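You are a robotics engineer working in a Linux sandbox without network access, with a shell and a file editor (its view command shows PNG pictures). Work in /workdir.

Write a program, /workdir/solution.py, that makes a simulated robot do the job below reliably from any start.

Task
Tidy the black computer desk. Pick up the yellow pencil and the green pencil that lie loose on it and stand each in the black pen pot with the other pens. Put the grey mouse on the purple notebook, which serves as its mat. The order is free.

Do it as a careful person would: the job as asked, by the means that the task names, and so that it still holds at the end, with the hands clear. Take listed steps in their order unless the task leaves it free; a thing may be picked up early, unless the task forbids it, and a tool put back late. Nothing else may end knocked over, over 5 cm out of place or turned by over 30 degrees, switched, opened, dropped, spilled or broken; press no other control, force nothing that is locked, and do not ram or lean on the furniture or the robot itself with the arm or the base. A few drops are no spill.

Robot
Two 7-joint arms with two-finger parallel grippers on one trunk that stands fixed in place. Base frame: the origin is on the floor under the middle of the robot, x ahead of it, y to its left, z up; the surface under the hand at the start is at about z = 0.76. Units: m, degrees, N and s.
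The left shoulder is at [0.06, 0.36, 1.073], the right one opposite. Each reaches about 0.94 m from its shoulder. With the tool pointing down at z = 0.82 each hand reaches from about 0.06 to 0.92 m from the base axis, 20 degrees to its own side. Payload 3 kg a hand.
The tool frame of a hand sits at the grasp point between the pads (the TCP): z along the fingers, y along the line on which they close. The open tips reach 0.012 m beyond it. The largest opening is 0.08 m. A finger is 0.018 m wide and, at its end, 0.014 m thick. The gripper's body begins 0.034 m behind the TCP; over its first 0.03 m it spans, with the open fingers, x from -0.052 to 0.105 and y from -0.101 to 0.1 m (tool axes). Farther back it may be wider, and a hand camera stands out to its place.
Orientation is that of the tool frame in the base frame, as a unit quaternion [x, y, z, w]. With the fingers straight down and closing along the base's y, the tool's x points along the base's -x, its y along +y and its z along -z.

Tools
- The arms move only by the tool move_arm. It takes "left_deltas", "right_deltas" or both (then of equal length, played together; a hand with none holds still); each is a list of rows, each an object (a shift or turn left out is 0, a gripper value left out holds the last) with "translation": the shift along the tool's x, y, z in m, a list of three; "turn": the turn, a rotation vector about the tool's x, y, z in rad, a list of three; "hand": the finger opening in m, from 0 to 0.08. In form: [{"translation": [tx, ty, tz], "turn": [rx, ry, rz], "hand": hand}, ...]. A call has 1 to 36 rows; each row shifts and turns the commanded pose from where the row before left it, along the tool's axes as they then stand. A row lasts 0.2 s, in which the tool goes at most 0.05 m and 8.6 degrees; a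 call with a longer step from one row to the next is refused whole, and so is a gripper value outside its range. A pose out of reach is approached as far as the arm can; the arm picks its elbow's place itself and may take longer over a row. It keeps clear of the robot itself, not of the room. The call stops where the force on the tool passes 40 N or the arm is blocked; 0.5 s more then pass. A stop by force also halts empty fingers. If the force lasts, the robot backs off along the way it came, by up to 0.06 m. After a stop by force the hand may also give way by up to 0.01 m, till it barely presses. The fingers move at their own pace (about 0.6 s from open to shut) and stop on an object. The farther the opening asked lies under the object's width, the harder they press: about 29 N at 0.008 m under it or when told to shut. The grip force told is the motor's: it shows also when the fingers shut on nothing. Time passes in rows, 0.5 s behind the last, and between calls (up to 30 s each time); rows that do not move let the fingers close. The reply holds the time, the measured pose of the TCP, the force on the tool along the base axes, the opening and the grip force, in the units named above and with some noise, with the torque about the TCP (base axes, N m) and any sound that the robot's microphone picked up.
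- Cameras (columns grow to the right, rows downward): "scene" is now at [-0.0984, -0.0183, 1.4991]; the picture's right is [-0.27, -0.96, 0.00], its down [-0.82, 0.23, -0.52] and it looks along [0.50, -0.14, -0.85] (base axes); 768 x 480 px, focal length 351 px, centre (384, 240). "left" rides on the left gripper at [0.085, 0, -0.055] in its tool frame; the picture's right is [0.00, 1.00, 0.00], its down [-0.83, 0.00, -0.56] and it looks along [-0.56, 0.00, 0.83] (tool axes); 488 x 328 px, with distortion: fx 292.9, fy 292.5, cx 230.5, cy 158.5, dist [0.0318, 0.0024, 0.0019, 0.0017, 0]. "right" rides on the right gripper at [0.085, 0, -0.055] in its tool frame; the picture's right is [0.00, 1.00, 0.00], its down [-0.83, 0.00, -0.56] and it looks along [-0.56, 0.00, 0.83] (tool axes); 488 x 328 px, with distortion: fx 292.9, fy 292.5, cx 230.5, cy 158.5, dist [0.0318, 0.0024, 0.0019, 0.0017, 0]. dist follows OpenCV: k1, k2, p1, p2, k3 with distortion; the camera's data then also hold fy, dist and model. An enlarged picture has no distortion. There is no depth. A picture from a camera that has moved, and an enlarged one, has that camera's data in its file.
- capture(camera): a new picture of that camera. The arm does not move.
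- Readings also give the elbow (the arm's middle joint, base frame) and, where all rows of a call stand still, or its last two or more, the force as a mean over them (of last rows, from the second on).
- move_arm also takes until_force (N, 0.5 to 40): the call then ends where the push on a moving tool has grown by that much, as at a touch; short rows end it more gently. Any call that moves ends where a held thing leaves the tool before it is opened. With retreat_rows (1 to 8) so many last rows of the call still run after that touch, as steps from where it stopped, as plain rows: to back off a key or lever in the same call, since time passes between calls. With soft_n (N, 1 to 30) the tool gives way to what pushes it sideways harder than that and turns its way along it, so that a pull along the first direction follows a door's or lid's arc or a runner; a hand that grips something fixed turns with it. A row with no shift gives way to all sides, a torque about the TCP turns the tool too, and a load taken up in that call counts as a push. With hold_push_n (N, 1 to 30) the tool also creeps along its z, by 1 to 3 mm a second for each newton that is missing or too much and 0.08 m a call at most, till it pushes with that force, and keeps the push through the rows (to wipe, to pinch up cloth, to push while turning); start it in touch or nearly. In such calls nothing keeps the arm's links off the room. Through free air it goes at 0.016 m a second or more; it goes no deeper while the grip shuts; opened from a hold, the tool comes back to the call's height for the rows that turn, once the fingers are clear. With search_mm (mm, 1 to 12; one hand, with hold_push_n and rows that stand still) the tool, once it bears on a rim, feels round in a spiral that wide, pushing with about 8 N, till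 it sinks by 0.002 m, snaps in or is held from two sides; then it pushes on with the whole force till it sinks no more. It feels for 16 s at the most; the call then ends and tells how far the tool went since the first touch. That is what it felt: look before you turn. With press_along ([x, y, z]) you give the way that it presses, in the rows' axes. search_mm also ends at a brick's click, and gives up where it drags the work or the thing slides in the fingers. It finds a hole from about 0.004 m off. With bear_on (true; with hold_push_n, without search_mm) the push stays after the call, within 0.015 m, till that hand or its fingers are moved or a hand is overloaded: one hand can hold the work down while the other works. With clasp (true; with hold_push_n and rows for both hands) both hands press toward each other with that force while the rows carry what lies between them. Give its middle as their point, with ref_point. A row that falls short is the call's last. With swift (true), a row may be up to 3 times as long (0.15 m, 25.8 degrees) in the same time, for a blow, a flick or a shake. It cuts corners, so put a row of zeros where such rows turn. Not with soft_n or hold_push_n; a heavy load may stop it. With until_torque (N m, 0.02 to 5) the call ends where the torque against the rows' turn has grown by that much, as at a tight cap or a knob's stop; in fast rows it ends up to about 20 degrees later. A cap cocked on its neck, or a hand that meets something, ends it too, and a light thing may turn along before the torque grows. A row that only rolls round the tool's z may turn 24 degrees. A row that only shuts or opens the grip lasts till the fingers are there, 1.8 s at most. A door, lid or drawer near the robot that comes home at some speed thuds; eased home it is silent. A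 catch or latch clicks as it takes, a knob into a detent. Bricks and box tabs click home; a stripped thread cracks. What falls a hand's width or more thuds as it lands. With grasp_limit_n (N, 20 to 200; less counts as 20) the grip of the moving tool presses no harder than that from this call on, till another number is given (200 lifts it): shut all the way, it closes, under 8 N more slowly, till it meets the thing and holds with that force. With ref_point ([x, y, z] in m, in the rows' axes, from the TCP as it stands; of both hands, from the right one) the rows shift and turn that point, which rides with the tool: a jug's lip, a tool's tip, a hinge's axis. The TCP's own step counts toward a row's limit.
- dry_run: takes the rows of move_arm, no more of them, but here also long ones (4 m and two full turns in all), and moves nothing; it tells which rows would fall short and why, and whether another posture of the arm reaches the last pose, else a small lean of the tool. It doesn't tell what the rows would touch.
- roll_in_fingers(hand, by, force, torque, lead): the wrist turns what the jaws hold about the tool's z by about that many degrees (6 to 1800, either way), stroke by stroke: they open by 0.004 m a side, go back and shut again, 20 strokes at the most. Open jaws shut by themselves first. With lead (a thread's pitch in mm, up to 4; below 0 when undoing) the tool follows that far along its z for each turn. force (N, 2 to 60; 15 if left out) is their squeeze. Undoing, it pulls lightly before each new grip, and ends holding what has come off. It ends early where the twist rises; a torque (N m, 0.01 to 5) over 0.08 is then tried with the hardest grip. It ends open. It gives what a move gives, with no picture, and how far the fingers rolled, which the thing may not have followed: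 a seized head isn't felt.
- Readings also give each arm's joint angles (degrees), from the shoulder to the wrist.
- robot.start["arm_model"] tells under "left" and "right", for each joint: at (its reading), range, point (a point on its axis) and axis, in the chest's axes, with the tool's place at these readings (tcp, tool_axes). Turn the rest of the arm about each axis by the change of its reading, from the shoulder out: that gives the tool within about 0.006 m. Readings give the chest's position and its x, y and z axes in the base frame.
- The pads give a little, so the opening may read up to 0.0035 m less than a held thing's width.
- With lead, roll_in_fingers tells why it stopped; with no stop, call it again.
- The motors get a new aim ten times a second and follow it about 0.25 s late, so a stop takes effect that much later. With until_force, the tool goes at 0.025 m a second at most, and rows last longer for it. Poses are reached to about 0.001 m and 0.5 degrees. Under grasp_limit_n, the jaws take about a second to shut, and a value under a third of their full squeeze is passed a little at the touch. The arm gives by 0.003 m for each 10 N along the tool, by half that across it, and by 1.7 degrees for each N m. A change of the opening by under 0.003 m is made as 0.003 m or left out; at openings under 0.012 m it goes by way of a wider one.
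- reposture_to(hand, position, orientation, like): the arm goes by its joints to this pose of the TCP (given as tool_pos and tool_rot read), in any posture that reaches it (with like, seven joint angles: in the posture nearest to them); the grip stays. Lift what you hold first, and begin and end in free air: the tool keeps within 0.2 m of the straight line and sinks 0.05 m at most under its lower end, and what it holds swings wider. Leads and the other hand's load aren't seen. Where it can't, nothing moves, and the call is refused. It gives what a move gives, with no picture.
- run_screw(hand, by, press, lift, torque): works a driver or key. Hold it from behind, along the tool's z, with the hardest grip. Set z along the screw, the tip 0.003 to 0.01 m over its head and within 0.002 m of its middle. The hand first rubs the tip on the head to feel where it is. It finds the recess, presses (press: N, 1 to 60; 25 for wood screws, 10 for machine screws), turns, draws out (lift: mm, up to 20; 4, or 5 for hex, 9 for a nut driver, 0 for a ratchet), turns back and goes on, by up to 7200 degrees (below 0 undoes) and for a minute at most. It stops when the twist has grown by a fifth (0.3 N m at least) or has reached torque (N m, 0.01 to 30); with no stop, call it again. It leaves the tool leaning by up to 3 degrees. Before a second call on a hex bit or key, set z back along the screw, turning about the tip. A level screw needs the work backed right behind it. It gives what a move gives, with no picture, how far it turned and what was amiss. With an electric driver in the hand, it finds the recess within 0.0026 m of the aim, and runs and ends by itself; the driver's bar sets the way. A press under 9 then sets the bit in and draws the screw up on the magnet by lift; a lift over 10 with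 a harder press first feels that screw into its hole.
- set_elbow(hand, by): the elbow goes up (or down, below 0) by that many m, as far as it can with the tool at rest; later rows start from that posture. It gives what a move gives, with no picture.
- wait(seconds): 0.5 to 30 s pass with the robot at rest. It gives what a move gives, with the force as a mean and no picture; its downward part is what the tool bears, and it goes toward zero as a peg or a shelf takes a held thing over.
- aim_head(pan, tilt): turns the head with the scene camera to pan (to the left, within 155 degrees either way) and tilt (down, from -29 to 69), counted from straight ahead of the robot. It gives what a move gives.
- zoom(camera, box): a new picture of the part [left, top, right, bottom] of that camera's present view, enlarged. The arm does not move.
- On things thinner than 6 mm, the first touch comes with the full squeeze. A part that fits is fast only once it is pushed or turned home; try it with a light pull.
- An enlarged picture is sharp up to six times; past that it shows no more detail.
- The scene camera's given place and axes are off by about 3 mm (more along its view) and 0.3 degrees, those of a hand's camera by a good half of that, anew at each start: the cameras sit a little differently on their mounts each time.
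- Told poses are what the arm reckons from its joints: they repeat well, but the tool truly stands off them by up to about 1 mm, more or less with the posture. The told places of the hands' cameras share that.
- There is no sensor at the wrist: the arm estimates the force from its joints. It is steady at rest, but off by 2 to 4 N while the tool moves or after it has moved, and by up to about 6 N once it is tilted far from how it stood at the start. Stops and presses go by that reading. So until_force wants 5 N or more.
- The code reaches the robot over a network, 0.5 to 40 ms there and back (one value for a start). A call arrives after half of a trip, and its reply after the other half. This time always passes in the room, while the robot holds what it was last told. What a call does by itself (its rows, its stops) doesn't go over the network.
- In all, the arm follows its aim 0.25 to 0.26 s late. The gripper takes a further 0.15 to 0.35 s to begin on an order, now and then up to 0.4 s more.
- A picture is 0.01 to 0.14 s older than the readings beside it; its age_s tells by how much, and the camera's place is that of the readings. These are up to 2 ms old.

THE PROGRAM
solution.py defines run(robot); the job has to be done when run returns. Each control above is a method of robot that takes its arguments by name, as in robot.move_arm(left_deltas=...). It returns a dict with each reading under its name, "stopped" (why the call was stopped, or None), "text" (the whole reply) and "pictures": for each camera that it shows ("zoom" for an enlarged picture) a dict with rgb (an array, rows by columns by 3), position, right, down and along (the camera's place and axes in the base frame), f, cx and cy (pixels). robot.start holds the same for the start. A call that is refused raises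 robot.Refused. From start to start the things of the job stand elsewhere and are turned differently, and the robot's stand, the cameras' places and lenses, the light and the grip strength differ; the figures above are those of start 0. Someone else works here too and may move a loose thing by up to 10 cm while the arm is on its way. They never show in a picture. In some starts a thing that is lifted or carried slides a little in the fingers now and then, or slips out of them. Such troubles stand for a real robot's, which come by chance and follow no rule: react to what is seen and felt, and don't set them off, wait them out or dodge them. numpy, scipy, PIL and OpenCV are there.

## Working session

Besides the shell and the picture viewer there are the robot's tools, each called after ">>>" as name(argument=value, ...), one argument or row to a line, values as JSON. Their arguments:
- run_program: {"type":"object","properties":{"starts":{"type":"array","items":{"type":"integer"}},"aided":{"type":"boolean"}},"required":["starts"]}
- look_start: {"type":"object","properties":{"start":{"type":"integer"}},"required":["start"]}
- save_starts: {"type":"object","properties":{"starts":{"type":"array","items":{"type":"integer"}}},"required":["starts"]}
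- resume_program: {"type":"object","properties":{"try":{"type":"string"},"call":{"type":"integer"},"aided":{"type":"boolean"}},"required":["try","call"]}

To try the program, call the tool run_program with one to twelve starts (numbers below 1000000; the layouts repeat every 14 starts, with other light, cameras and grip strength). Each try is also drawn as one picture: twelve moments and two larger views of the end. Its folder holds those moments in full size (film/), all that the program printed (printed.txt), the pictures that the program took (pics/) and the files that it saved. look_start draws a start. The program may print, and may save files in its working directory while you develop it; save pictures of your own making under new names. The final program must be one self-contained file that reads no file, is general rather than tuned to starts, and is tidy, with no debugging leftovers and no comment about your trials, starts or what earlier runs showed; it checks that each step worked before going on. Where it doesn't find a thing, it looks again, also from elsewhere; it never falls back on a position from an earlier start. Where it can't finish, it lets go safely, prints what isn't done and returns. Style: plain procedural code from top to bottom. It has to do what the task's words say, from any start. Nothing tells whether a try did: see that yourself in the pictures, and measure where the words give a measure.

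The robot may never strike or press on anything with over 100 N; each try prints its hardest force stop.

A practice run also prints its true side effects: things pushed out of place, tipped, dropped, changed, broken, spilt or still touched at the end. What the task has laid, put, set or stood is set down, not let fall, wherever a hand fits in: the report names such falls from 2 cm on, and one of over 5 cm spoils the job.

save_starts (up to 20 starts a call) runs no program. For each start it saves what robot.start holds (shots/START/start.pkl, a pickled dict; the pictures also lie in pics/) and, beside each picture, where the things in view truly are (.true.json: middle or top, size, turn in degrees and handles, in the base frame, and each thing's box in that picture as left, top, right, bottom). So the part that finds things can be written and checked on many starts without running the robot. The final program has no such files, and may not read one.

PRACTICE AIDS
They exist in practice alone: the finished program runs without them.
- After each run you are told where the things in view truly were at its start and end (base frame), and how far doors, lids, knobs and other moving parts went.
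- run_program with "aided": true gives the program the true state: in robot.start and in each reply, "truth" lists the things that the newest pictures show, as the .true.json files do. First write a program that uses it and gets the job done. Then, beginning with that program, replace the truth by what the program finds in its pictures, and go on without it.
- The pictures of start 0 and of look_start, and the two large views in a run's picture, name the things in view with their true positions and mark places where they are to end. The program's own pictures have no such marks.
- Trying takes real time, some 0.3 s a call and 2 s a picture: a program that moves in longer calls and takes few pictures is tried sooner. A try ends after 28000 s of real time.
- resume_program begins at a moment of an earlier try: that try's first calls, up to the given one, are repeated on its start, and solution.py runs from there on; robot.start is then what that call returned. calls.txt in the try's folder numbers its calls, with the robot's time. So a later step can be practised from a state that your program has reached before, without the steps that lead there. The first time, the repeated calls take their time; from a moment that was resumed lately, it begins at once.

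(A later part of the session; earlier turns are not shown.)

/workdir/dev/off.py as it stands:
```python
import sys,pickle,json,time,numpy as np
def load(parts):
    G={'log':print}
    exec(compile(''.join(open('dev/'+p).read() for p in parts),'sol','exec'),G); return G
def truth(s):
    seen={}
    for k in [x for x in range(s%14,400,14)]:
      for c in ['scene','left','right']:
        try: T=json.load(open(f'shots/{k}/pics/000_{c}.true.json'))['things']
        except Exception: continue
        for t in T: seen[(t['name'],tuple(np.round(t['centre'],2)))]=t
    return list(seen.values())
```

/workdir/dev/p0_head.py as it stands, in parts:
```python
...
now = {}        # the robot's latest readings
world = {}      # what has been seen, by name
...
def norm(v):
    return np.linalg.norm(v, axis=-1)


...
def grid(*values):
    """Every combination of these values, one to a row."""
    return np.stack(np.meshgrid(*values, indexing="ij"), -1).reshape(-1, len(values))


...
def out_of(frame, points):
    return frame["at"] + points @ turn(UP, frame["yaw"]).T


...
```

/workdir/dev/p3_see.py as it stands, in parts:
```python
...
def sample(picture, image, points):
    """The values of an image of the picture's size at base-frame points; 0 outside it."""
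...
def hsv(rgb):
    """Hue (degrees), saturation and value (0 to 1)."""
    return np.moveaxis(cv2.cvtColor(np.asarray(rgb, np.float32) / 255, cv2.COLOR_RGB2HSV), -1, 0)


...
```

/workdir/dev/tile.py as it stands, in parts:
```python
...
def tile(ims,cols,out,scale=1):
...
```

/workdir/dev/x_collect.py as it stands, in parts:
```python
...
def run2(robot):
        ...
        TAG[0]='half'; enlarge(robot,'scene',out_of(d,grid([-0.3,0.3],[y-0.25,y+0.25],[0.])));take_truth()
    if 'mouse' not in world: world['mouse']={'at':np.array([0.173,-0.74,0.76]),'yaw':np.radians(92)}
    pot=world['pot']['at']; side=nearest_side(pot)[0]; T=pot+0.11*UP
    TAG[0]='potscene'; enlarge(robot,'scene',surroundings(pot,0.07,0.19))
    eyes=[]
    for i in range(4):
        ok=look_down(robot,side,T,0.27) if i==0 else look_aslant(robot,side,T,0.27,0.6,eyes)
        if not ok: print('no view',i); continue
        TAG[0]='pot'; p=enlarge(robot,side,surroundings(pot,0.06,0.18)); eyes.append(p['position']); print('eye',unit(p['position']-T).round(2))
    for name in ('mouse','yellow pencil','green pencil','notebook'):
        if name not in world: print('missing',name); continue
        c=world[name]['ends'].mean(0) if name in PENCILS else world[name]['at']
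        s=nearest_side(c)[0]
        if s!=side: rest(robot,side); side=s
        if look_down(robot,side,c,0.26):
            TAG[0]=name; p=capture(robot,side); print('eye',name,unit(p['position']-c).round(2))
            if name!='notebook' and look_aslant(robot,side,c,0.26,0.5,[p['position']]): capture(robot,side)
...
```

>>> run_program(
  starts=[0,5,12],
  aided=true,
)

```text
start 0: the program ran to its end; ended at 59 s after 56 calls; force stops 0; side effects: none; picture: runs/009_start0/film.png
truly, at the start (base frame, m): pencil middle [0.339, 0.008, 0.764], turned 87.0 degrees; pen pot middle [0.559, -0.318, 0.809], turned 8.0 degrees; pencil middle [0.575, 0.171, 0.764], turned -78.0 degrees; computer mouse middle [0.406, -0.498, 0.779], turned -103.0 degrees; notebook middle [0.747, 0.091, 0.766], turned -97.0 degrees; pen middle [0.542, -0.296, 0.835], turned -48.0 degrees; pen middle [0.549, -0.327, 0.824], turned -22.0 degrees; marker pen middle [0.545, -0.313, 0.832], turned -114.0 degrees; pen middle [0.558, -0.298, 0.83], turned -41.0 degrees; keyboard middle [0.43, -0.056, 0.773], turned -90.0 degrees
truly, at the end (base frame, m): pencil middle [0.339, 0.008, 0.764], turned 87.0 degrees; pen pot middle [0.559, -0.318, 0.809], turned 8.0 degrees; pencil middle [0.575, 0.171, 0.764], turned -78.0 degrees; computer mouse middle [0.406, -0.498, 0.779], turned -103.0 degrees; notebook middle [0.747, 0.091, 0.766], turned -97.0 degrees; keyboard middle [0.43, -0.056, 0.773], turned -90.0 degrees
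[3] desk [ 0.673 -0.241 -0.007] 0.86
[3] path left [  0. -40.  -6. 127.  -4.  93.   4.] 1
[5] path right [ -8. -40.  -0. 127.  -0.  93.   0.] 1
[8] desk [ 0.672 -0.241 -0.01 ] 0.83
[8] path right [ 24. -13.  -6. 141. -47.  52. -70.] 3
eye [-0.05 -0.    1.  ]
[12] path right [  23.   -8.    3.  141.  -58.   48. -123.] 1
eye [0.1  0.55 0.83]
[15] path right [  20.  -17.  -27.  149.   21.   26. -167.] 6
eye [ 0.1  -0.56  0.82]
[22] path right [-10. -12.   7. 137.   7.  59. -38.] 9
eye [-0.43 -0.37  0.82]
[32] path right [-16.   1.   6. 139. -21.  67. -27.] 1
eye mouse [-0.04 -0.04  1.  ]
[34] path right [ -25.    5.    2.  136.  -11.   55. -110.] 3
[38] path right [-26. -41.  11. 127.   7.  93.  -8.] 3
[43] path left [ 37.   3.   1. 138.  36.  57.  43.] 1
eye yellow pencil [-0.05 -0.    1.  ]
[45] path left [ 39.   2.  -3. 140.  21.  56. -46.] 3
[50] path left [ 45.  13. -14. 125. -38.  50. -62.] 1
eye green pencil [0.04 0.04 1.  ]
[52] path left [  5.   3.  10. 140.  10.  37. -25.] 1
[54] path left [13. 36.  1. 92. 41. 50. 76.] 3
eye notebook [-0.03 -0.04  1.  ]
END 58.8

start 5: the program ran to its end; ended at 53 s after 55 calls; force stops 0; side effects: none; picture: runs/009_start5/film.png
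truly, at the start (base frame, m): pencil middle [0.344, -0.479, 0.764], turned 55.0 degrees; pen pot middle [0.462, -0.684, 0.809], turned 135.0 degrees; pencil middle [0.68, -0.416, 0.764], turned -29.0 degrees; notebook middle [0.698, -0.689, 0.766], turned 34.0 degrees; pen middle [0.443, -0.663, 0.835], turned -43.0 degrees; pen middle [0.468, -0.656, 0.835], turned -105.0 degrees; keyboard middle [0.412, -0.549, 0.773], turned -135.0 degrees; pen middle [0.454, -0.711, 0.835], turned 71.0 degrees; marker pen middle [0.472, -0.697, 0.831], turned -118.0 degrees
truly, at the end (base frame, m): pencil middle [0.344, -0.479, 0.764], turned 55.0 degrees; pen pot middle [0.462, -0.684, 0.809], turned 135.0 degrees; pencil middle [0.68, -0.416, 0.764], turned -29.0 degrees; notebook middle [0.698, -0.689, 0.766], turned 34.0 degrees; pen middle [0.468, -0.656, 0.835], turned -105.0 degrees; marker pen middle [0.472, -0.697, 0.831], turned -118.0 degrees; pen middle [0.454, -0.711, 0.835], turned 71.0 degrees; pen middle [0.443, -0.663, 0.835], turned -43.0 degrees; keyboard middle [0.412, -0.549, 0.773], turned -135.0 degrees
[3] desk [ 0.434 -0.847 -0.773] 0.64
[3] path right [-20. -40.   7. 127.   5.  93.  -6.] 1
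[6] desk [ 0.433 -0.846 -0.791] 0.5
[6] path right [-34. -15.   5. 145. -49.  40. -83.] 3
eye [-0.04  0.04  1.  ]
[11] path right [ -23.   -9.    0.  142.  -55.   39. -140.] 1
eye [0.43 0.37 0.83]
[13] path right [ -38.  -18.   -9.  153.   19.   19. -146.] 6
eye [-0.43 -0.36  0.83]
[20] path right [-44. -17.   7. 144. -11.  48. -27.] 3
eye [-0.53  0.19  0.82]
[25] path right [-60.  -1.   1. 143. -31.  60. -38.] 1
eye mouse [-0.06  0.    1.  ]
[26] path right [-77.   4.  11. 136.  -0.  62.  60.] 3
[31] path right [-36.  -6.   4. 146.  14.  69.  19.] 6
eye yellow pencil [-0.    0.05  1.  ]
[37] path right [ -5.   7.  -1. 136. -27.  70. -90.] 9
[47] path right [  9.  24.  -4. 108. -36.  56. -62.] 1
eye green pencil [-0.   -0.05  1.  ]
[49] path right [ -4.  12.  -3. 130.  -5.  33. -31.] 1
[50] path right [-11.  48.  -6.  71. -32.  75. -64.] 1
eye notebook [0.03 0.04 1.  ]
END 53.0

start 12: the program ran to its end; ended at 71 s after 71 calls; force stops 0; side effects: none; picture: runs/009_start12/film.png
truly, at the start (base frame, m): pencil middle [0.373, -0.062, 0.764], turned -82.0 degrees; pen pot middle [0.663, -0.102, 0.809], turned 160.0 degrees; pencil middle [0.47, 0.237, 0.764], turned 180.0 degrees; computer mouse middle [0.43, -0.532, 0.779], turned 170.0 degrees; notebook middle [0.75, 0.162, 0.766], turned 95.0 degrees; pen middle [0.667, -0.13, 0.835], turned 96.0 degrees; pen middle [0.637, -0.091, 0.835], turned -18.0 degrees; marker pen middle [0.678, -0.11, 0.831], turned -94.0 degrees; pen middle [0.657, -0.074, 0.835], turned -80.0 degrees
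truly, at the end (base frame, m): pencil middle [0.373, -0.062, 0.764], turned -82.0 degrees; pen pot middle [0.663, -0.102, 0.809], turned 160.0 degrees; pencil middle [0.47, 0.237, 0.764], turned 180.0 degrees; computer mouse middle [0.43, -0.532, 0.779], turned 170.0 degrees; notebook middle [0.75, 0.162, 0.766], turned 95.0 degrees; pen middle [0.657, -0.074, 0.835], turned -80.0 degrees; pen middle [0.637, -0.091, 0.835], turned -18.0 degrees; marker pen middle [0.678, -0.11, 0.831], turned -94.0 degrees; pen middle [0.667, -0.13, 0.835], turned 96.0 degrees; keyboard middle [0.48, -0.023, 0.773], turned -90.0 degrees
[3] desk [ 0.72  -0.293 -0.024] 0.73
[3] path left [-22. -40.   8. 127.   5.  93.  -6.] 1
[5] path right [ -4. -40.  -3. 127.  -2.  93.   2.] 1
[7] desk [ 0.719 -0.293 -0.024] 0.73
[7] path right [ 43.   8. -11. 118. -46.  43. -86.] 6
eye [-0.05 -0.    1.  ]
[15] path right [  41.   26.   -0.   96.  -48.   65. -126.] 6
eye [0.1  0.55 0.83]
[21] path right [ 19.  -2.   1. 137. -42.  19. -54.] 6
eye [-0.28 -0.49  0.82]
[28] path right [ 32.  10.  -7. 111.   1.  59.  25.] 6
eye [-0.57 -0.    0.82]
[34] path right [ -7.  11. -11. 126. -10.  74. -13.] 6
eye mouse [-0.04  0.03  1.  ]
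[41] path right [-41.   3.   4. 138.   5.  56. -76.] 3
[46] path right [ 40.  15.   7. 119.  -7.  78. -10.] 6
eye yellow pencil [ 0.   -0.05  1.  ]
[53] path right [ 61.  -3.  -5. 145. -10.  47.  67.] 3
[57] path right [ -2. -40.  -4. 127.  -3.  93.   3.] 3
[61] path left [ 21.   3.   9. 137. -31.  61. -39.] 1
eye green pencil [0.   0.05 1.  ]
[64] path left [ 21.   2.  12. 140. -18.  58.  52.] 3
[68] path left [-11.  36.  22.  95.  26.  48.  79.] 1
eye notebook [-0.03 -0.04  1.  ]
END 70.9
```

```bash
cd /workdir; cat > dev/dbg.py <<'E'
import pickle, time
KEPT=[]; TAG=['']; LOG=[]
def log(*a):
    LOG.append(' '.join(['[%.0f]'%now.get('time',0)]+[str(x) for x in a]))
def keep(camera,picture):
    KEPT.append({'tag':TAG[0],'camera':camera,'pic':{k:(v if k!='rgb' else cv2.imencode('.png',v)[1]) for k,v in picture.items()},'truth':now.get('truth'),'now':{k:v for k,v in now.items() if k not in('scene','truth','text','arm_model')},'world':pickle.loads(pickle.dumps({k:{a:b for a,b in v.items() if a not in('views',)} for k,v in world.items()}))})
    log('pic',len(KEPT)-1,camera,TAG[0])
def dump():
    pickle.dump(KEPT,open('kept.pkl','wb')); open('log.txt','w').write('\n'.join(LOG)+'\n')
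E
sed -i "s/print('eye'/log('eye'/g" dev/x_collect.py
cat dev/p0_head.py dev/dbg.py dev/p1_kin.py dev/p2_move.py dev/p3_see.py dev/p5_look.py dev/x_collect.py > solution.py
cat >> dev/off.py <<'E'
import cv2,glob
def kept(d):
    K=pickle.load(open(d+'/kept.pkl','rb'))
    for k in K: k['pic']['rgb']=cv2.imdecode(k['pic']['rgb'],1)
    return K
def bgr(k): return np.ascontiguousarray(k['pic']['rgb'][...,::-1])
from tile import tile
E
cat > dev/t4.py <<'E'
from off import *
ims=[]
for d in sorted(glob.glob('runs/009_*')):
    ims+=[bgr(k) for k in kept(d) if k['tag']=='pot']
tile(ims,4,'v/a.png',0.8)
E
python3 dev/t4.py
```

```text
(no output)
```

View /workdir/v/a.png

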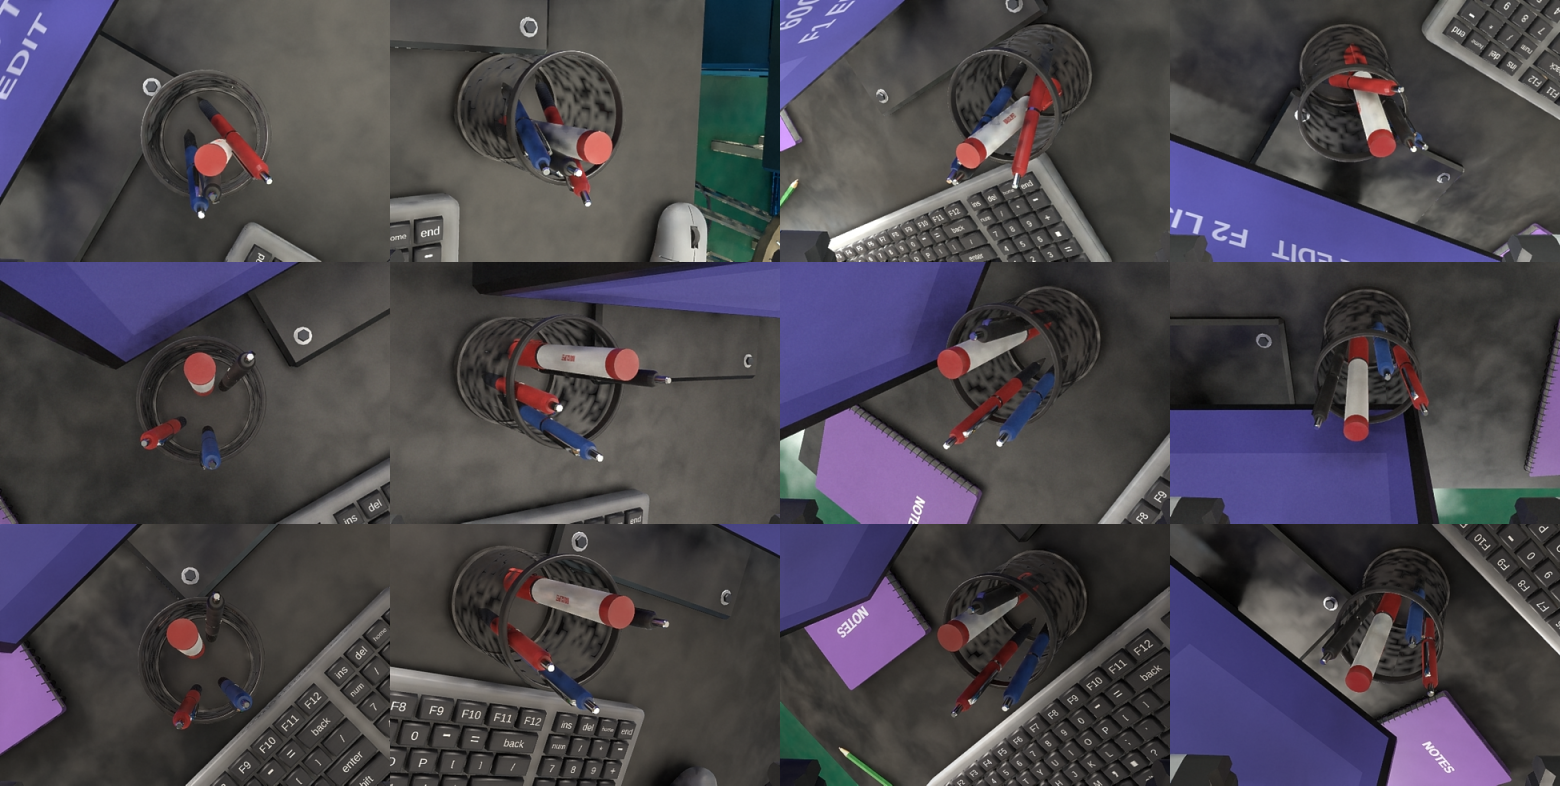

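>>> run_program(
  starts=[15,16,17,18,20,21,22,23,24,25],
  aided=true,
)

```text
start 15: the program ran to its end; ended at 72 s after 71 calls; force stops 0; side effects: none; picture: runs/010_start15/film.png
truly, at the start (base frame, m): pencil middle [0.325, -0.084, 0.764], turned -90.0 degrees; pen pot middle [0.56, -0.094, 0.809], turned 180.0 degrees; pencil middle [0.365, 0.263, 0.764], turned 177.0 degrees; computer mouse middle [0.555, -0.41, 0.779], turned 115.0 degrees; notebook middle [0.699, 0.194, 0.766], turned -68.0 degrees; pen middle [0.573, -0.119, 0.835], turned 116.0 degrees; pen middle [0.532, -0.093, 0.835], turned 2.0 degrees; pen middle [0.545, -0.07, 0.835], turned -60.0 degrees; marker pen middle [0.577, -0.096, 0.831], turned -73.0 degrees; keyboard middle [0.43, -0.034, 0.773], turned -90.0 degrees
truly, at the end (base frame, m): pencil middle [0.325, -0.084, 0.764], turned -90.0 degrees; pen pot middle [0.56, -0.094, 0.809], turned 180.0 degrees; pencil middle [0.365, 0.263, 0.764], turned 177.0 degrees; computer mouse middle [0.555, -0.41, 0.779], turned 115.0 degrees; notebook middle [0.699, 0.194, 0.766], turned -68.0 degrees; pen middle [0.545, -0.07, 0.835], turned -60.0 degrees; marker pen middle [0.577, -0.096, 0.831], turned -73.0 degrees; pen middle [0.532, -0.093, 0.835], turned 2.0 degrees; pen middle [0.573, -0.119, 0.835], turned 116.0 degrees; keyboard middle [0.43, -0.034, 0.773], turned -90.0 degrees
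END 72.2

start 16: the program ran to its end; ended at 66 s after 67 calls; force stops 0; side effects: none; picture: runs/010_start16/film.png
truly, at the start (base frame, m): pencil middle [0.275, -0.127, 0.764], turned -90.0 degrees; pen pot middle [0.529, -0.043, 0.809], turned -17.0 degrees; pencil middle [0.35, 0.273, 0.764], turned 67.0 degrees; computer mouse middle [0.367, -0.388, 0.779], turned -12.0 degrees; notebook middle [0.618, 0.228, 0.766], turned -130.0 degrees; pen middle [0.537, -0.071, 0.835], turned 103.0 degrees; pen middle [0.556, -0.052, 0.835], turned 165.0 degrees; pen middle [0.523, -0.015, 0.835], turned -81.0 degrees; marker pen middle [0.514, -0.036, 0.831], turned 90.0 degrees; keyboard middle [0.38, -0.077, 0.773], turned -90.0 degrees
truly, at the end (base frame, m): pencil middle [0.275, -0.127, 0.764], turned -90.0 degrees; pen pot middle [0.529, -0.043, 0.809], turned -17.0 degrees; pencil middle [0.35, 0.273, 0.764], turned 67.0 degrees; computer mouse middle [0.367, -0.388, 0.779], turned -12.0 degrees; notebook middle [0.618, 0.228, 0.766], turned -130.0 degrees; pen middle [0.523, -0.015, 0.835], turned -81.0 degrees; pen middle [0.556, -0.052, 0.835], turned 165.0 degrees; marker pen middle [0.514, -0.036, 0.831], turned 90.0 degrees; pen middle [0.537, -0.071, 0.835], turned 103.0 degrees; keyboard middle [0.38, -0.077, 0.773], turned -90.0 degrees
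END 66.0

start 17: the program ran to its end; ended at 64 s after 61 calls; force stops 0; side effects: none; picture: runs/010_start17/film.png
truly, at the start (base frame, m): pencil middle [0.372, 0.056, 0.764], turned 83.0 degrees; pen pot middle [0.61, -0.074, 0.809], turned 76.0 degrees; pencil middle [0.544, 0.39, 0.764], turned 5.0 degrees; computer mouse middle [0.458, -0.315, 0.779], turned -163.0 degrees; notebook middle [0.783, 0.289, 0.766], turned -124.0 degrees; pen middle [0.601, -0.076, 0.823], turned 61.0 degrees; pen middle [0.61, -0.083, 0.823], turned 150.0 degrees; pen middle [0.608, -0.063, 0.823], turned -16.0 degrees; marker pen middle [0.627, -0.079, 0.83], turned -155.0 degrees; keyboard middle [0.48, 0.073, 0.773], turned -90.0 degrees
truly, at the end (base frame, m): pencil middle [0.372, 0.056, 0.764], turned 83.0 degrees; pen pot middle [0.61, -0.074, 0.809], turned 76.0 degrees; pencil middle [0.544, 0.39, 0.764], turned 5.0 degrees; computer mouse middle [0.458, -0.315, 0.779], turned -163.0 degrees; notebook middle [0.783, 0.289, 0.766], turned -124.0 degrees; keyboard middle [0.48, 0.073, 0.773], turned -90.0 degrees; pen middle [0.608, -0.063, 0.823], turned -16.0 degrees; marker pen middle [0.627, -0.079, 0.83], turned -155.0 degrees; pen middle [0.601, -0.076, 0.823], turned 61.0 degrees; pen middle [0.61, -0.083, 0.823], turned 150.0 degrees
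END 63.7

start 18: the program ran to its end; ended at 74 s after 77 calls; force stops 0; side effects: none; picture: runs/010_start18/film.png
truly, at the start (base frame, m): pencil middle [0.275, -0.073, 0.764], turned -99.0 degrees; pen pot middle [0.506, -0.109, 0.809], turned 101.0 degrees; pencil middle [0.432, 0.353, 0.764], turned 70.0 degrees; computer mouse middle [0.447, -0.31, 0.779], turned -116.0 degrees; notebook middle [0.59, 0.142, 0.766], turned -16.0 degrees; pen middle [0.484, -0.127, 0.835], turned 37.0 degrees; pen middle [0.527, -0.09, 0.835], turned -139.0 degrees; pen middle [0.502, -0.081, 0.835], turned -77.0 degrees; marker pen middle [0.507, -0.126, 0.831], turned -153.0 degrees; keyboard middle [0.38, -0.004, 0.773], turned -90.0 degrees
truly, at the end (base frame, m): pencil middle [0.275, -0.073, 0.764], turned -99.0 degrees; pen pot middle [0.506, -0.109, 0.809], turned 101.0 degrees; pencil middle [0.432, 0.353, 0.764], turned 70.0 degrees; computer mouse middle [0.447, -0.31, 0.779], turned -116.0 degrees; notebook middle [0.59, 0.142, 0.766], turned -16.0 degrees; pen middle [0.502, -0.081, 0.835], turned -77.0 degrees; pen middle [0.527, -0.09, 0.835], turned -139.0 degrees; pen middle [0.484, -0.127, 0.835], turned 37.0 degrees; marker pen middle [0.507, -0.126, 0.831], turned -153.0 degrees; keyboard middle [0.38, -0.004, 0.773], turned -90.0 degrees
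END 74.2

start 20: the program ran to its end; ended at 68 s after 69 calls; force stops 0; side effects: none; picture: runs/010_start20/film.png
truly, at the start (base frame, m): pencil middle [0.325, -0.132, 0.764], turned -90.0 degrees; pen pot middle [0.559, -0.228, 0.809], turned 76.0 degrees; pencil middle [0.509, 0.214, 0.764], turned -137.0 degrees; computer mouse middle [0.561, -0.432, 0.779], turned -150.0 degrees; notebook middle [0.756, 0.2, 0.766], turned -46.0 degrees; pen middle [0.532, -0.235, 0.835], turned 12.0 degrees; marker pen middle [0.553, -0.244, 0.831], turned -177.0 degrees; pen middle [0.567, -0.201, 0.835], turned -102.0 degrees; pen middle [0.586, -0.219, 0.835], turned -164.0 degrees; keyboard middle [0.43, -0.082, 0.773], turned -90.0 degrees
truly, at the end (base frame, m): pencil middle [0.325, -0.132, 0.764], turned -90.0 degrees; pen pot middle [0.559, -0.228, 0.809], turned 76.0 degrees; pencil middle [0.509, 0.214, 0.764], turned -137.0 degrees; computer mouse middle [0.561, -0.432, 0.779], turned -150.0 degrees; notebook middle [0.756, 0.2, 0.766], turned -46.0 degrees
END 68.3

start 21: the program ran to its end; ended at 75 s after 77 calls; force stops 0; side effects: none; picture: runs/010_start21/film.png
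truly, at the start (base frame, m): pencil middle [0.325, -0.178, 0.764], turned -90.0 degrees; pen pot middle [0.56, -0.188, 0.809], turned 180.0 degrees; pencil middle [0.329, 0.134, 0.764], turned -80.0 degrees; computer mouse middle [0.58, -0.488, 0.779], turned 180.0 degrees; notebook middle [0.65, 0.071, 0.766], turned -100.0 degrees; pen middle [0.532, -0.187, 0.835], turned 1.0 degrees; pen middle [0.573, -0.213, 0.835], turned 116.0 degrees; pen middle [0.544, -0.164, 0.835], turned -61.0 degrees; marker pen middle [0.576, -0.19, 0.831], turned -74.0 degrees; keyboard middle [0.43, -0.128, 0.773], turned -90.0 degrees
truly, at the end (base frame, m): pencil middle [0.325, -0.178, 0.764], turned -90.0 degrees; pen pot middle [0.56, -0.188, 0.809], turned 180.0 degrees; pencil middle [0.329, 0.134, 0.764], turned -80.0 degrees; computer mouse middle [0.58, -0.488, 0.779], turned 180.0 degrees; notebook middle [0.65, 0.071, 0.766], turned -100.0 degrees; pen middle [0.544, -0.164, 0.835], turned -61.0 degrees; marker pen middle [0.576, -0.19, 0.831], turned -74.0 degrees; pen middle [0.532, -0.187, 0.835], turned 1.0 degrees; pen middle [0.573, -0.213, 0.835], turned 116.0 degrees; keyboard middle [0.43, -0.128, 0.773], turned -90.0 degrees
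END 75.0

start 22: the program ran to its end; ended at 70 s after 66 calls; force stops 0; side effects: none; picture: runs/010_start22/film.png
truly, at the start (base frame, m): pencil middle [0.32, -0.101, 0.764], turned -96.0 degrees; pen pot middle [0.56, -0.186, 0.809], turned -180.0 degrees; pencil middle [0.525, 0.209, 0.764], turned 77.0 degrees; computer mouse middle [0.409, -0.475, 0.779], turned 35.0 degrees; notebook middle [0.691, 0.176, 0.766], turned -164.0 degrees; pen middle [0.573, -0.211, 0.835], turned 116.0 degrees; pen middle [0.532, -0.185, 0.835], turned 1.0 degrees; marker pen middle [0.576, -0.188, 0.831], turned -74.0 degrees; pen middle [0.545, -0.162, 0.835], turned -61.0 degrees
truly, at the end (base frame, m): pencil middle [0.32, -0.101, 0.764], turned -96.0 degrees; pen pot middle [0.56, -0.186, 0.809], turned -180.0 degrees; pencil middle [0.525, 0.209, 0.764], turned 77.0 degrees; computer mouse middle [0.409, -0.475, 0.779], turned 35.0 degrees; notebook middle [0.691, 0.176, 0.766], turned -164.0 degrees; pen middle [0.545, -0.162, 0.835], turned -61.0 degrees; marker pen middle [0.576, -0.188, 0.831], turned -74.0 degrees; pen middle [0.532, -0.185, 0.835], turned 1.0 degrees; pen middle [0.573, -0.211, 0.835], turned 116.0 degrees; keyboard middle [0.43, -0.126, 0.773], turned -90.0 degrees
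END 70.3

start 23: the program ran to its end; ended at 57 s after 53 calls; force stops 0; side effects: none; picture: runs/010_start23/film.png
truly, at the start (base frame, m): pencil middle [0.361, -0.263, 0.764], turned 90.0 degrees; pen pot middle [0.61, -0.152, 0.809], turned -180.0 degrees; pencil middle [0.641, 0.272, 0.764], turned 163.0 degrees; computer mouse middle [0.61, -0.445, 0.779], turned 133.0 degrees; notebook middle [0.698, 0.042, 0.766], turned 106.0 degrees; pen middle [0.623, -0.177, 0.835], turned 116.0 degrees; pen middle [0.582, -0.151, 0.835], turned 1.0 degrees; marker pen middle [0.626, -0.154, 0.831], turned -74.0 degrees; pen middle [0.595, -0.128, 0.835], turned -61.0 degrees
truly, at the end (base frame, m): pencil middle [0.361, -0.263, 0.764], turned 90.0 degrees; pen pot middle [0.61, -0.152, 0.809], turned -180.0 degrees; pencil middle [0.641, 0.272, 0.764], turned 163.0 degrees; computer mouse middle [0.61, -0.445, 0.779], turned 133.0 degrees; notebook middle [0.698, 0.042, 0.766], turned 106.0 degrees; pen middle [0.595, -0.128, 0.835], turned -61.0 degrees; marker pen middle [0.626, -0.154, 0.831], turned -74.0 degrees; pen middle [0.582, -0.151, 0.835], turned 1.0 degrees; pen middle [0.623, -0.177, 0.835], turned 116.0 degrees; keyboard middle [0.48, -0.092, 0.773], turned -90.0 degrees
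END 57.4

start 24: the program ran to its end; ended at 61 s after 57 calls; force stops 0; side effects: none; picture: runs/010_start24/film.png
truly, at the start (base frame, m): pencil middle [0.375, -0.2, 0.764], turned -90.0 degrees; pen pot middle [0.609, -0.28, 0.809], turned -16.0 degrees; pencil middle [0.538, 0.197, 0.764], turned 23.0 degrees; computer mouse middle [0.634, -0.479, 0.779], turned 116.0 degrees; notebook middle [0.812, 0.098, 0.766], turned 90.0 degrees; pen middle [0.617, -0.307, 0.835], turned 104.0 degrees; marker pen middle [0.594, -0.273, 0.831], turned 91.0 degrees; pen middle [0.636, -0.288, 0.835], turned 166.0 degrees; pen middle [0.603, -0.253, 0.835], turned -80.0 degrees; keyboard middle [0.48, -0.15, 0.773], turned -90.0 degrees
truly, at the end (base frame, m): pencil middle [0.375, -0.2, 0.764], turned -90.0 degrees; pen pot middle [0.609, -0.28, 0.809], turned -16.0 degrees; pencil middle [0.538, 0.197, 0.764], turned 23.0 degrees; computer mouse middle [0.634, -0.479, 0.779], turned 116.0 degrees; notebook middle [0.812, 0.098, 0.766], turned 90.0 degrees; pen middle [0.603, -0.253, 0.835], turned -80.0 degrees; keyboard middle [0.48, -0.15, 0.773], turned -90.0 degrees; pen middle [0.636, -0.288, 0.835], turned 166.0 degrees; marker pen middle [0.594, -0.273, 0.831], turned 91.0 degrees
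END 60.9

start 25: the program ran to its end; ended at 68 s after 67 calls; force stops 0; side effects: none; picture: runs/010_start25/film.png
truly, at the start (base frame, m): pencil middle [0.325, -0.207, 0.764], turned -90.0 degrees; pen pot middle [0.594, -0.078, 0.809], turned -143.0 degrees; pencil middle [0.539, 0.155, 0.764], turned -91.0 degrees; computer mouse middle [0.589, -0.462, 0.779], turned 88.0 degrees; notebook middle [0.68, 0.195, 0.766], turned -26.0 degrees; pen middle [0.571, -0.095, 0.835], turned 39.0 degrees; pen middle [0.567, -0.068, 0.835], turned -23.0 degrees; pen middle [0.62, -0.09, 0.835], turned 153.0 degrees; marker pen middle [0.608, -0.07, 0.831], turned -36.0 degrees; keyboard middle [0.43, -0.157, 0.773], turned -90.0 degrees
truly, at the end (base frame, m): pencil middle [0.325, -0.207, 0.764], turned -90.0 degrees; pen pot middle [0.594, -0.078, 0.809], turned -143.0 degrees; pencil middle [0.539, 0.155, 0.764], turned -91.0 degrees; computer mouse middle [0.589, -0.462, 0.779], turned 88.0 degrees; notebook middle [0.68, 0.195, 0.766], turned -26.0 degrees; marker pen middle [0.608, -0.07, 0.831], turned -36.0 degrees; pen middle [0.567, -0.068, 0.835], turned -23.0 degrees; pen middle [0.62, -0.09, 0.835], turned 153.0 degrees; pen middle [0.571, -0.095, 0.835], turned 39.0 degrees
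END 68.3
```

```bash
cd /workdir; grep -c "refused\|follow off\|None" runs/010_*/log.txt | xargs
cat > dev/t4.py <<'E'
from off import *
ims=[]
for d in sorted(glob.glob('runs/009_*')+glob.glob('runs/010_*'))[1:]:
    K=kept(d)
    ims+=[bgr([k for k in K if k['tag']=='green pencil'][0])]
for d in sorted(glob.glob('runs/010_*'))[:4]:
    K=kept(d)
    ims+=[bgr([k for k in K if k['tag']=='yellow pencil'][0])]
for d in sorted(glob.glob('runs/010_*'))[:4]:
    K=kept(d)
    ims+=[bgr([k for k in K if k['tag']=='mouse'][0])]
tile(ims,4,'v/a.png',0.7)
E
python3 dev/t4.py
```

```text
runs/010_start15/log.txt:1 runs/010_start16/log.txt:0 runs/010_start17/log.txt:0 runs/010_start18/log.txt:0 runs/010_start20/log.txt:1 runs/010_start21/log.txt:0 runs/010_start22/log.txt:1 runs/010_start23/log.txt:0 runs/010_start24/log.txt:0 runs/010_start25/log.txt:0
```

View /workdir/v/a.png

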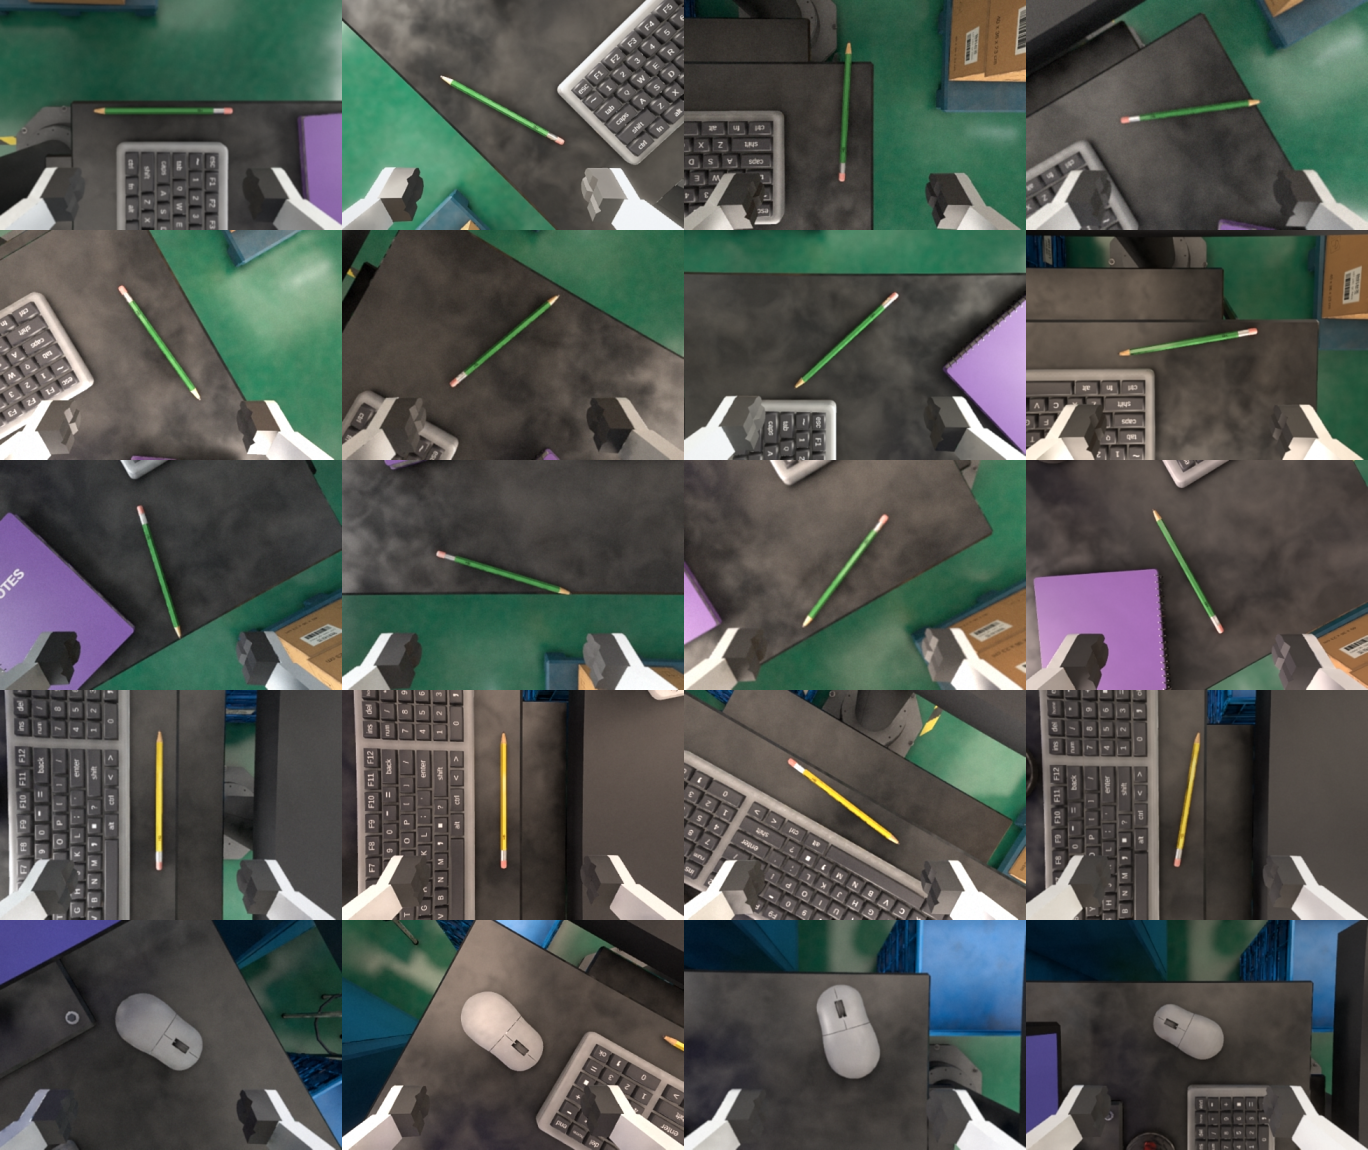

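```bash
cd /workdir; grep -h "refused\|follow off\|None" runs/010_*/log.txt | cut -c1-300; cat > dev/t5.py <<'E'
from off import *
G=load(['p0_head.py','p1_kin.py','p2_move.py','p3_see.py']); globals().update(G)
D=sorted(glob.glob('runs/009_*')+glob.glob('runs/010_*'))
def tr(k,name): return [t for t in k['truth'] if t['name']==name]
pen=[];mou=[];kb=[]
for d in D:
    K=kept(d); line=d[-3:]
    for tag in ('yellow pencil','green pencil'):
        k=[k for k in K if k['tag']==tag][0]; p=k['pic']; c=k['world'][tag]['ends'].mean(0)
        t=min(tr(k,'pencil'),key=lambda t:norm(np.array(t['centre'])-c)); f={'at':np.array(t['centre']),'yaw':np.radians(t['yaw'])}
        P=out_of(f,grid(np.arange(-0.012,0.012,0.0004),np.arange(-0.1,0.1,0.0004),[0.])[:,[1,0,2]]).reshape(60,-1,3)
        im=sample(p,p['rgb'],P); pen.append(im.astype(np.uint8)[...,::-1])
        h,s,v=hsv(im[26:34,130:370]); line+=' | h%3.0f s%.2f v%.2f'%(np.median(h),np.median(s),np.median(v))
    k=[k for k in K if k['tag']=='notebook'][0]; p=k['pic']; t=tr(k,'notebook')[0]
    h,s,v=hsv(sample(p,p['rgb'],np.array(t['centre'])+grid(np.arange(-0.04,0.04,0.004),np.arange(-0.04,0.04,0.004),[0.007])[None])); line+=' | nb h%3.0f s%.2f v%.2f'%(np.median(h),np.median(s),np.median(v))
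    p=[k for k in K if k['tag']=='head'][0]['pic']
    h,s,v=hsv(sample(p,p['rgb'],np.array(t['centre'])+grid(np.arange(-0.04,0.04,0.004),np.arange(-0.04,0.04,0.004),[0.007])[None])); line+=' scene h%3.0f s%.2f v%.2f'%(np.median(h),np.median(s),np.median(v))
    h,s,v=hsv(sample(p,p['rgb'],out_of(k['world']['desk'],grid([0.083],np.arange(-0.1,0.05,0.01),np.arange(0.1,0.3,0.01))[None]))); line+=' scr h%3.0f s%.2f v%.2f'%(np.median(h),np.median(s),np.median(v))
    h,s,v=hsv(sample(p,p['rgb'],out_of(k['world']['desk'],grid(np.arange(0,0.3,0.01),np.arange(0.46,0.55,0.01),[0.])[None]))); line+=' floor h%3.0f s%.2f v%.2f'%(np.median(h),np.median(s),np.median(v))
    print(line)
    for k in [k for k in K if k['tag']=='mouse'][:1]:
        t=tr(k,'computer mouse')[0]; f={'at':np.r_[t['centre'][:2],0.772],'yaw':np.radians(t['yaw']+90)}
        P=out_of(f,grid(np.arange(-0.045,0.045,0.0005),np.arange(-0.07,0.07,0.0005),[0.])[:,[1,0,2]]).reshape(180,-1,3)
        mou.append(sample(k['pic'],k['pic']['rgb'],P))
tile(pen,2,'v/b.png'); M=np.mean(mou,0)[...,1]
tile(['v/b.png',np.mean(mou,0).astype(np.uint8)],2,'v/a.png')
thr=(M[90,100]+M[5,5])/2*0.9
for x in range(24,262,12): r=np.where(M[:,x]>thr)[0]; print((x*0.5-70,(r.min()*0.5-45,r.max()*0.5-45) if len(r) else None),end=' ')
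E
python3 dev/t5.py
```

```text
[61] follow off [ 65.   2.  -0. 141. -16.  64.  54.] [ 44.6   1.8  20.5 140.6 -16.9  63.9  54.7] None
[54] follow off [ 53.  -1.  -0. 142.  -8.  64.  42.] [ 32.6  -1.   19.7 141.9  -7.8  64.6  42.1] None
[54] follow off [ 59.   1.   0. 140. -13.  67.  33.] [ 38.8   1.2  20.3 140.  -13.6  66.9  33.8] NoneTraceback (most recent call last):
  File "/workdir/dev/t5.py", line 9, in <module>
    k=[k for k in K if k['tag']==tag][0]; p=k['pic']; c=k['world'][tag]['ends'].mean(0)
                                                        ~^^^^^^^^^
KeyError: 'world'
```

View /workdir/v/a.png

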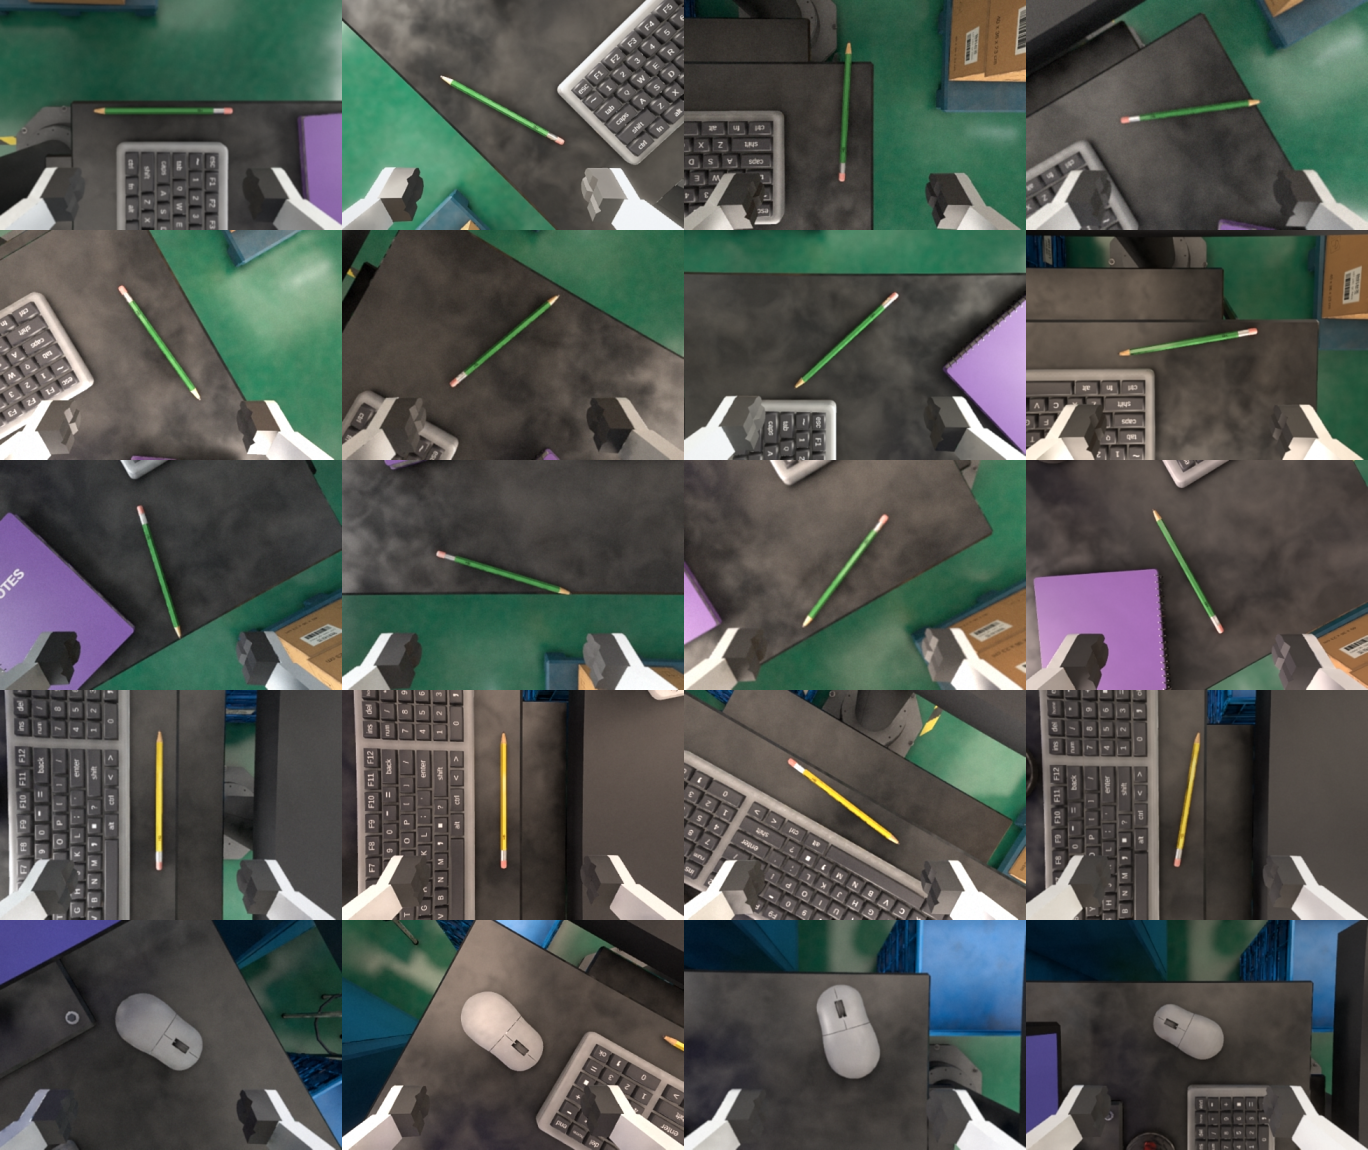

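```bash
cd /workdir; sed -i "s#D=sorted(glob.glob('runs/009_\*')+glob.glob('runs/010_\*'))#D=sorted(glob.glob('runs/010_*'))#" dev/t5.py; python3 dev/t5.py
```

```text
t15 | h 51 s0.62 v0.90 | h117 s0.49 v0.49 | nb h281 s0.40 v0.70 scene h264 s0.22 v0.74 scr h240 s0.47 v0.41 floor h156 s0.55 v0.36
t16 | h 48 s0.64 v1.00 | h121 s0.48 v0.53 | nb h277 s0.39 v0.69 scene h269 s0.35 v0.59 scr h244 s0.48 v0.47 floor h156 s0.54 v0.35
t17 | h 47 s0.75 v0.98 | h114 s0.47 v0.64 | nb h284 s0.38 v0.97 scene h272 s0.24 v0.59 scr h244 s0.47 v0.37 floor h152 s0.56 v0.19
t18 | h 48 s0.65 v0.88 | h114 s0.49 v0.58 | nb h287 s0.38 v0.64 scene h286 s0.24 v0.65 scr h247 s0.46 v0.46 floor h151 s0.54 v0.29
t20 | h 55 s0.63 v0.95 | h119 s0.49 v0.59 | nb h278 s0.39 v0.71 scene h300 s0.16 v0.62 scr h248 s0.45 v0.32 floor h145 s0.49 v0.21
t21 | h 48 s0.69 v0.90 | h107 s0.46 v0.54 | nb h292 s0.37 v0.56 scene h277 s0.24 v0.56 scr h244 s0.45 v0.40 floor h148 s0.53 v0.19
t22 | h 52 s0.63 v0.88 | h126 s0.51 v0.40 | nb h269 s0.44 v0.72 scene h261 s0.25 v0.72 scr h241 s0.49 v0.38 floor h159 s0.55 v0.33
t23 | h 47 s0.70 v0.83 | h122 s0.49 v0.42 | nb h275 s0.42 v0.61 scene h298 s0.16 v0.67 scr h249 s0.47 v0.39 floor h148 s0.49 v0.21
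t24 | h 46 s0.69 v0.88 | h107 s0.38 v0.78 | nb h287 s0.37 v0.78 scene h320 s0.15 v0.71 scr h249 s0.43 v0.43 floor h140 s0.46 v0.20
t25 | h 49 s0.64 v0.65 | h113 s0.43 v0.60 | nb h287 s0.39 v0.71 scene h274 s0.27 v0.61 scr h244 s0.47 v0.40 floor h151 s0.51 v0.21
(-58.0, (np.float64(-2.5), np.float64(0.0))) (-52.0, (np.float64(-17.5), np.float64(16.5))) (-46.0, (np.float64(-24.5), np.float64(23.0))) (-40.0, (np.float64(-28.5), np.float64(27.5))) (-34.0, (np.float64(-31.0), np.float64(30.0))) (-28.0, (np.float64(-32.0), np.float64(31.0))) (-22.0, (np.float64(-32.0), np.float64(31.5))) (-16.0, (np.float64(-32.0), np.float64(31.5))) (-10.0, (np.float64(-31.5), np.float64(31.0))) (-4.0, (np.float64(-30.5), np.float64(30.5))) (2.0, (np.float64(-29.5), np.float64(29.0))) (8.0, (np.float64(-29.0), np.float64(28.5))) (14.0, (np.float64(-28.5), np.float64(27.5))) (20.0, (np.float64(-28.5), np.float64(27.5))) (26.0, (np.float64(-28.5), np.float64(27.0))) (32.0, (np.float64(-28.5), np.float64(27.0))) (38.0, (np.float64(-27.5), np.float64(26.0))) (44.0, (np.float64(-25.0), np.float64(23.5))) (50.0, (np.float64(-19.5), np.float64(17.5))) (56.0, (np.float64(-4.5), np.float64(2.5))) 
```

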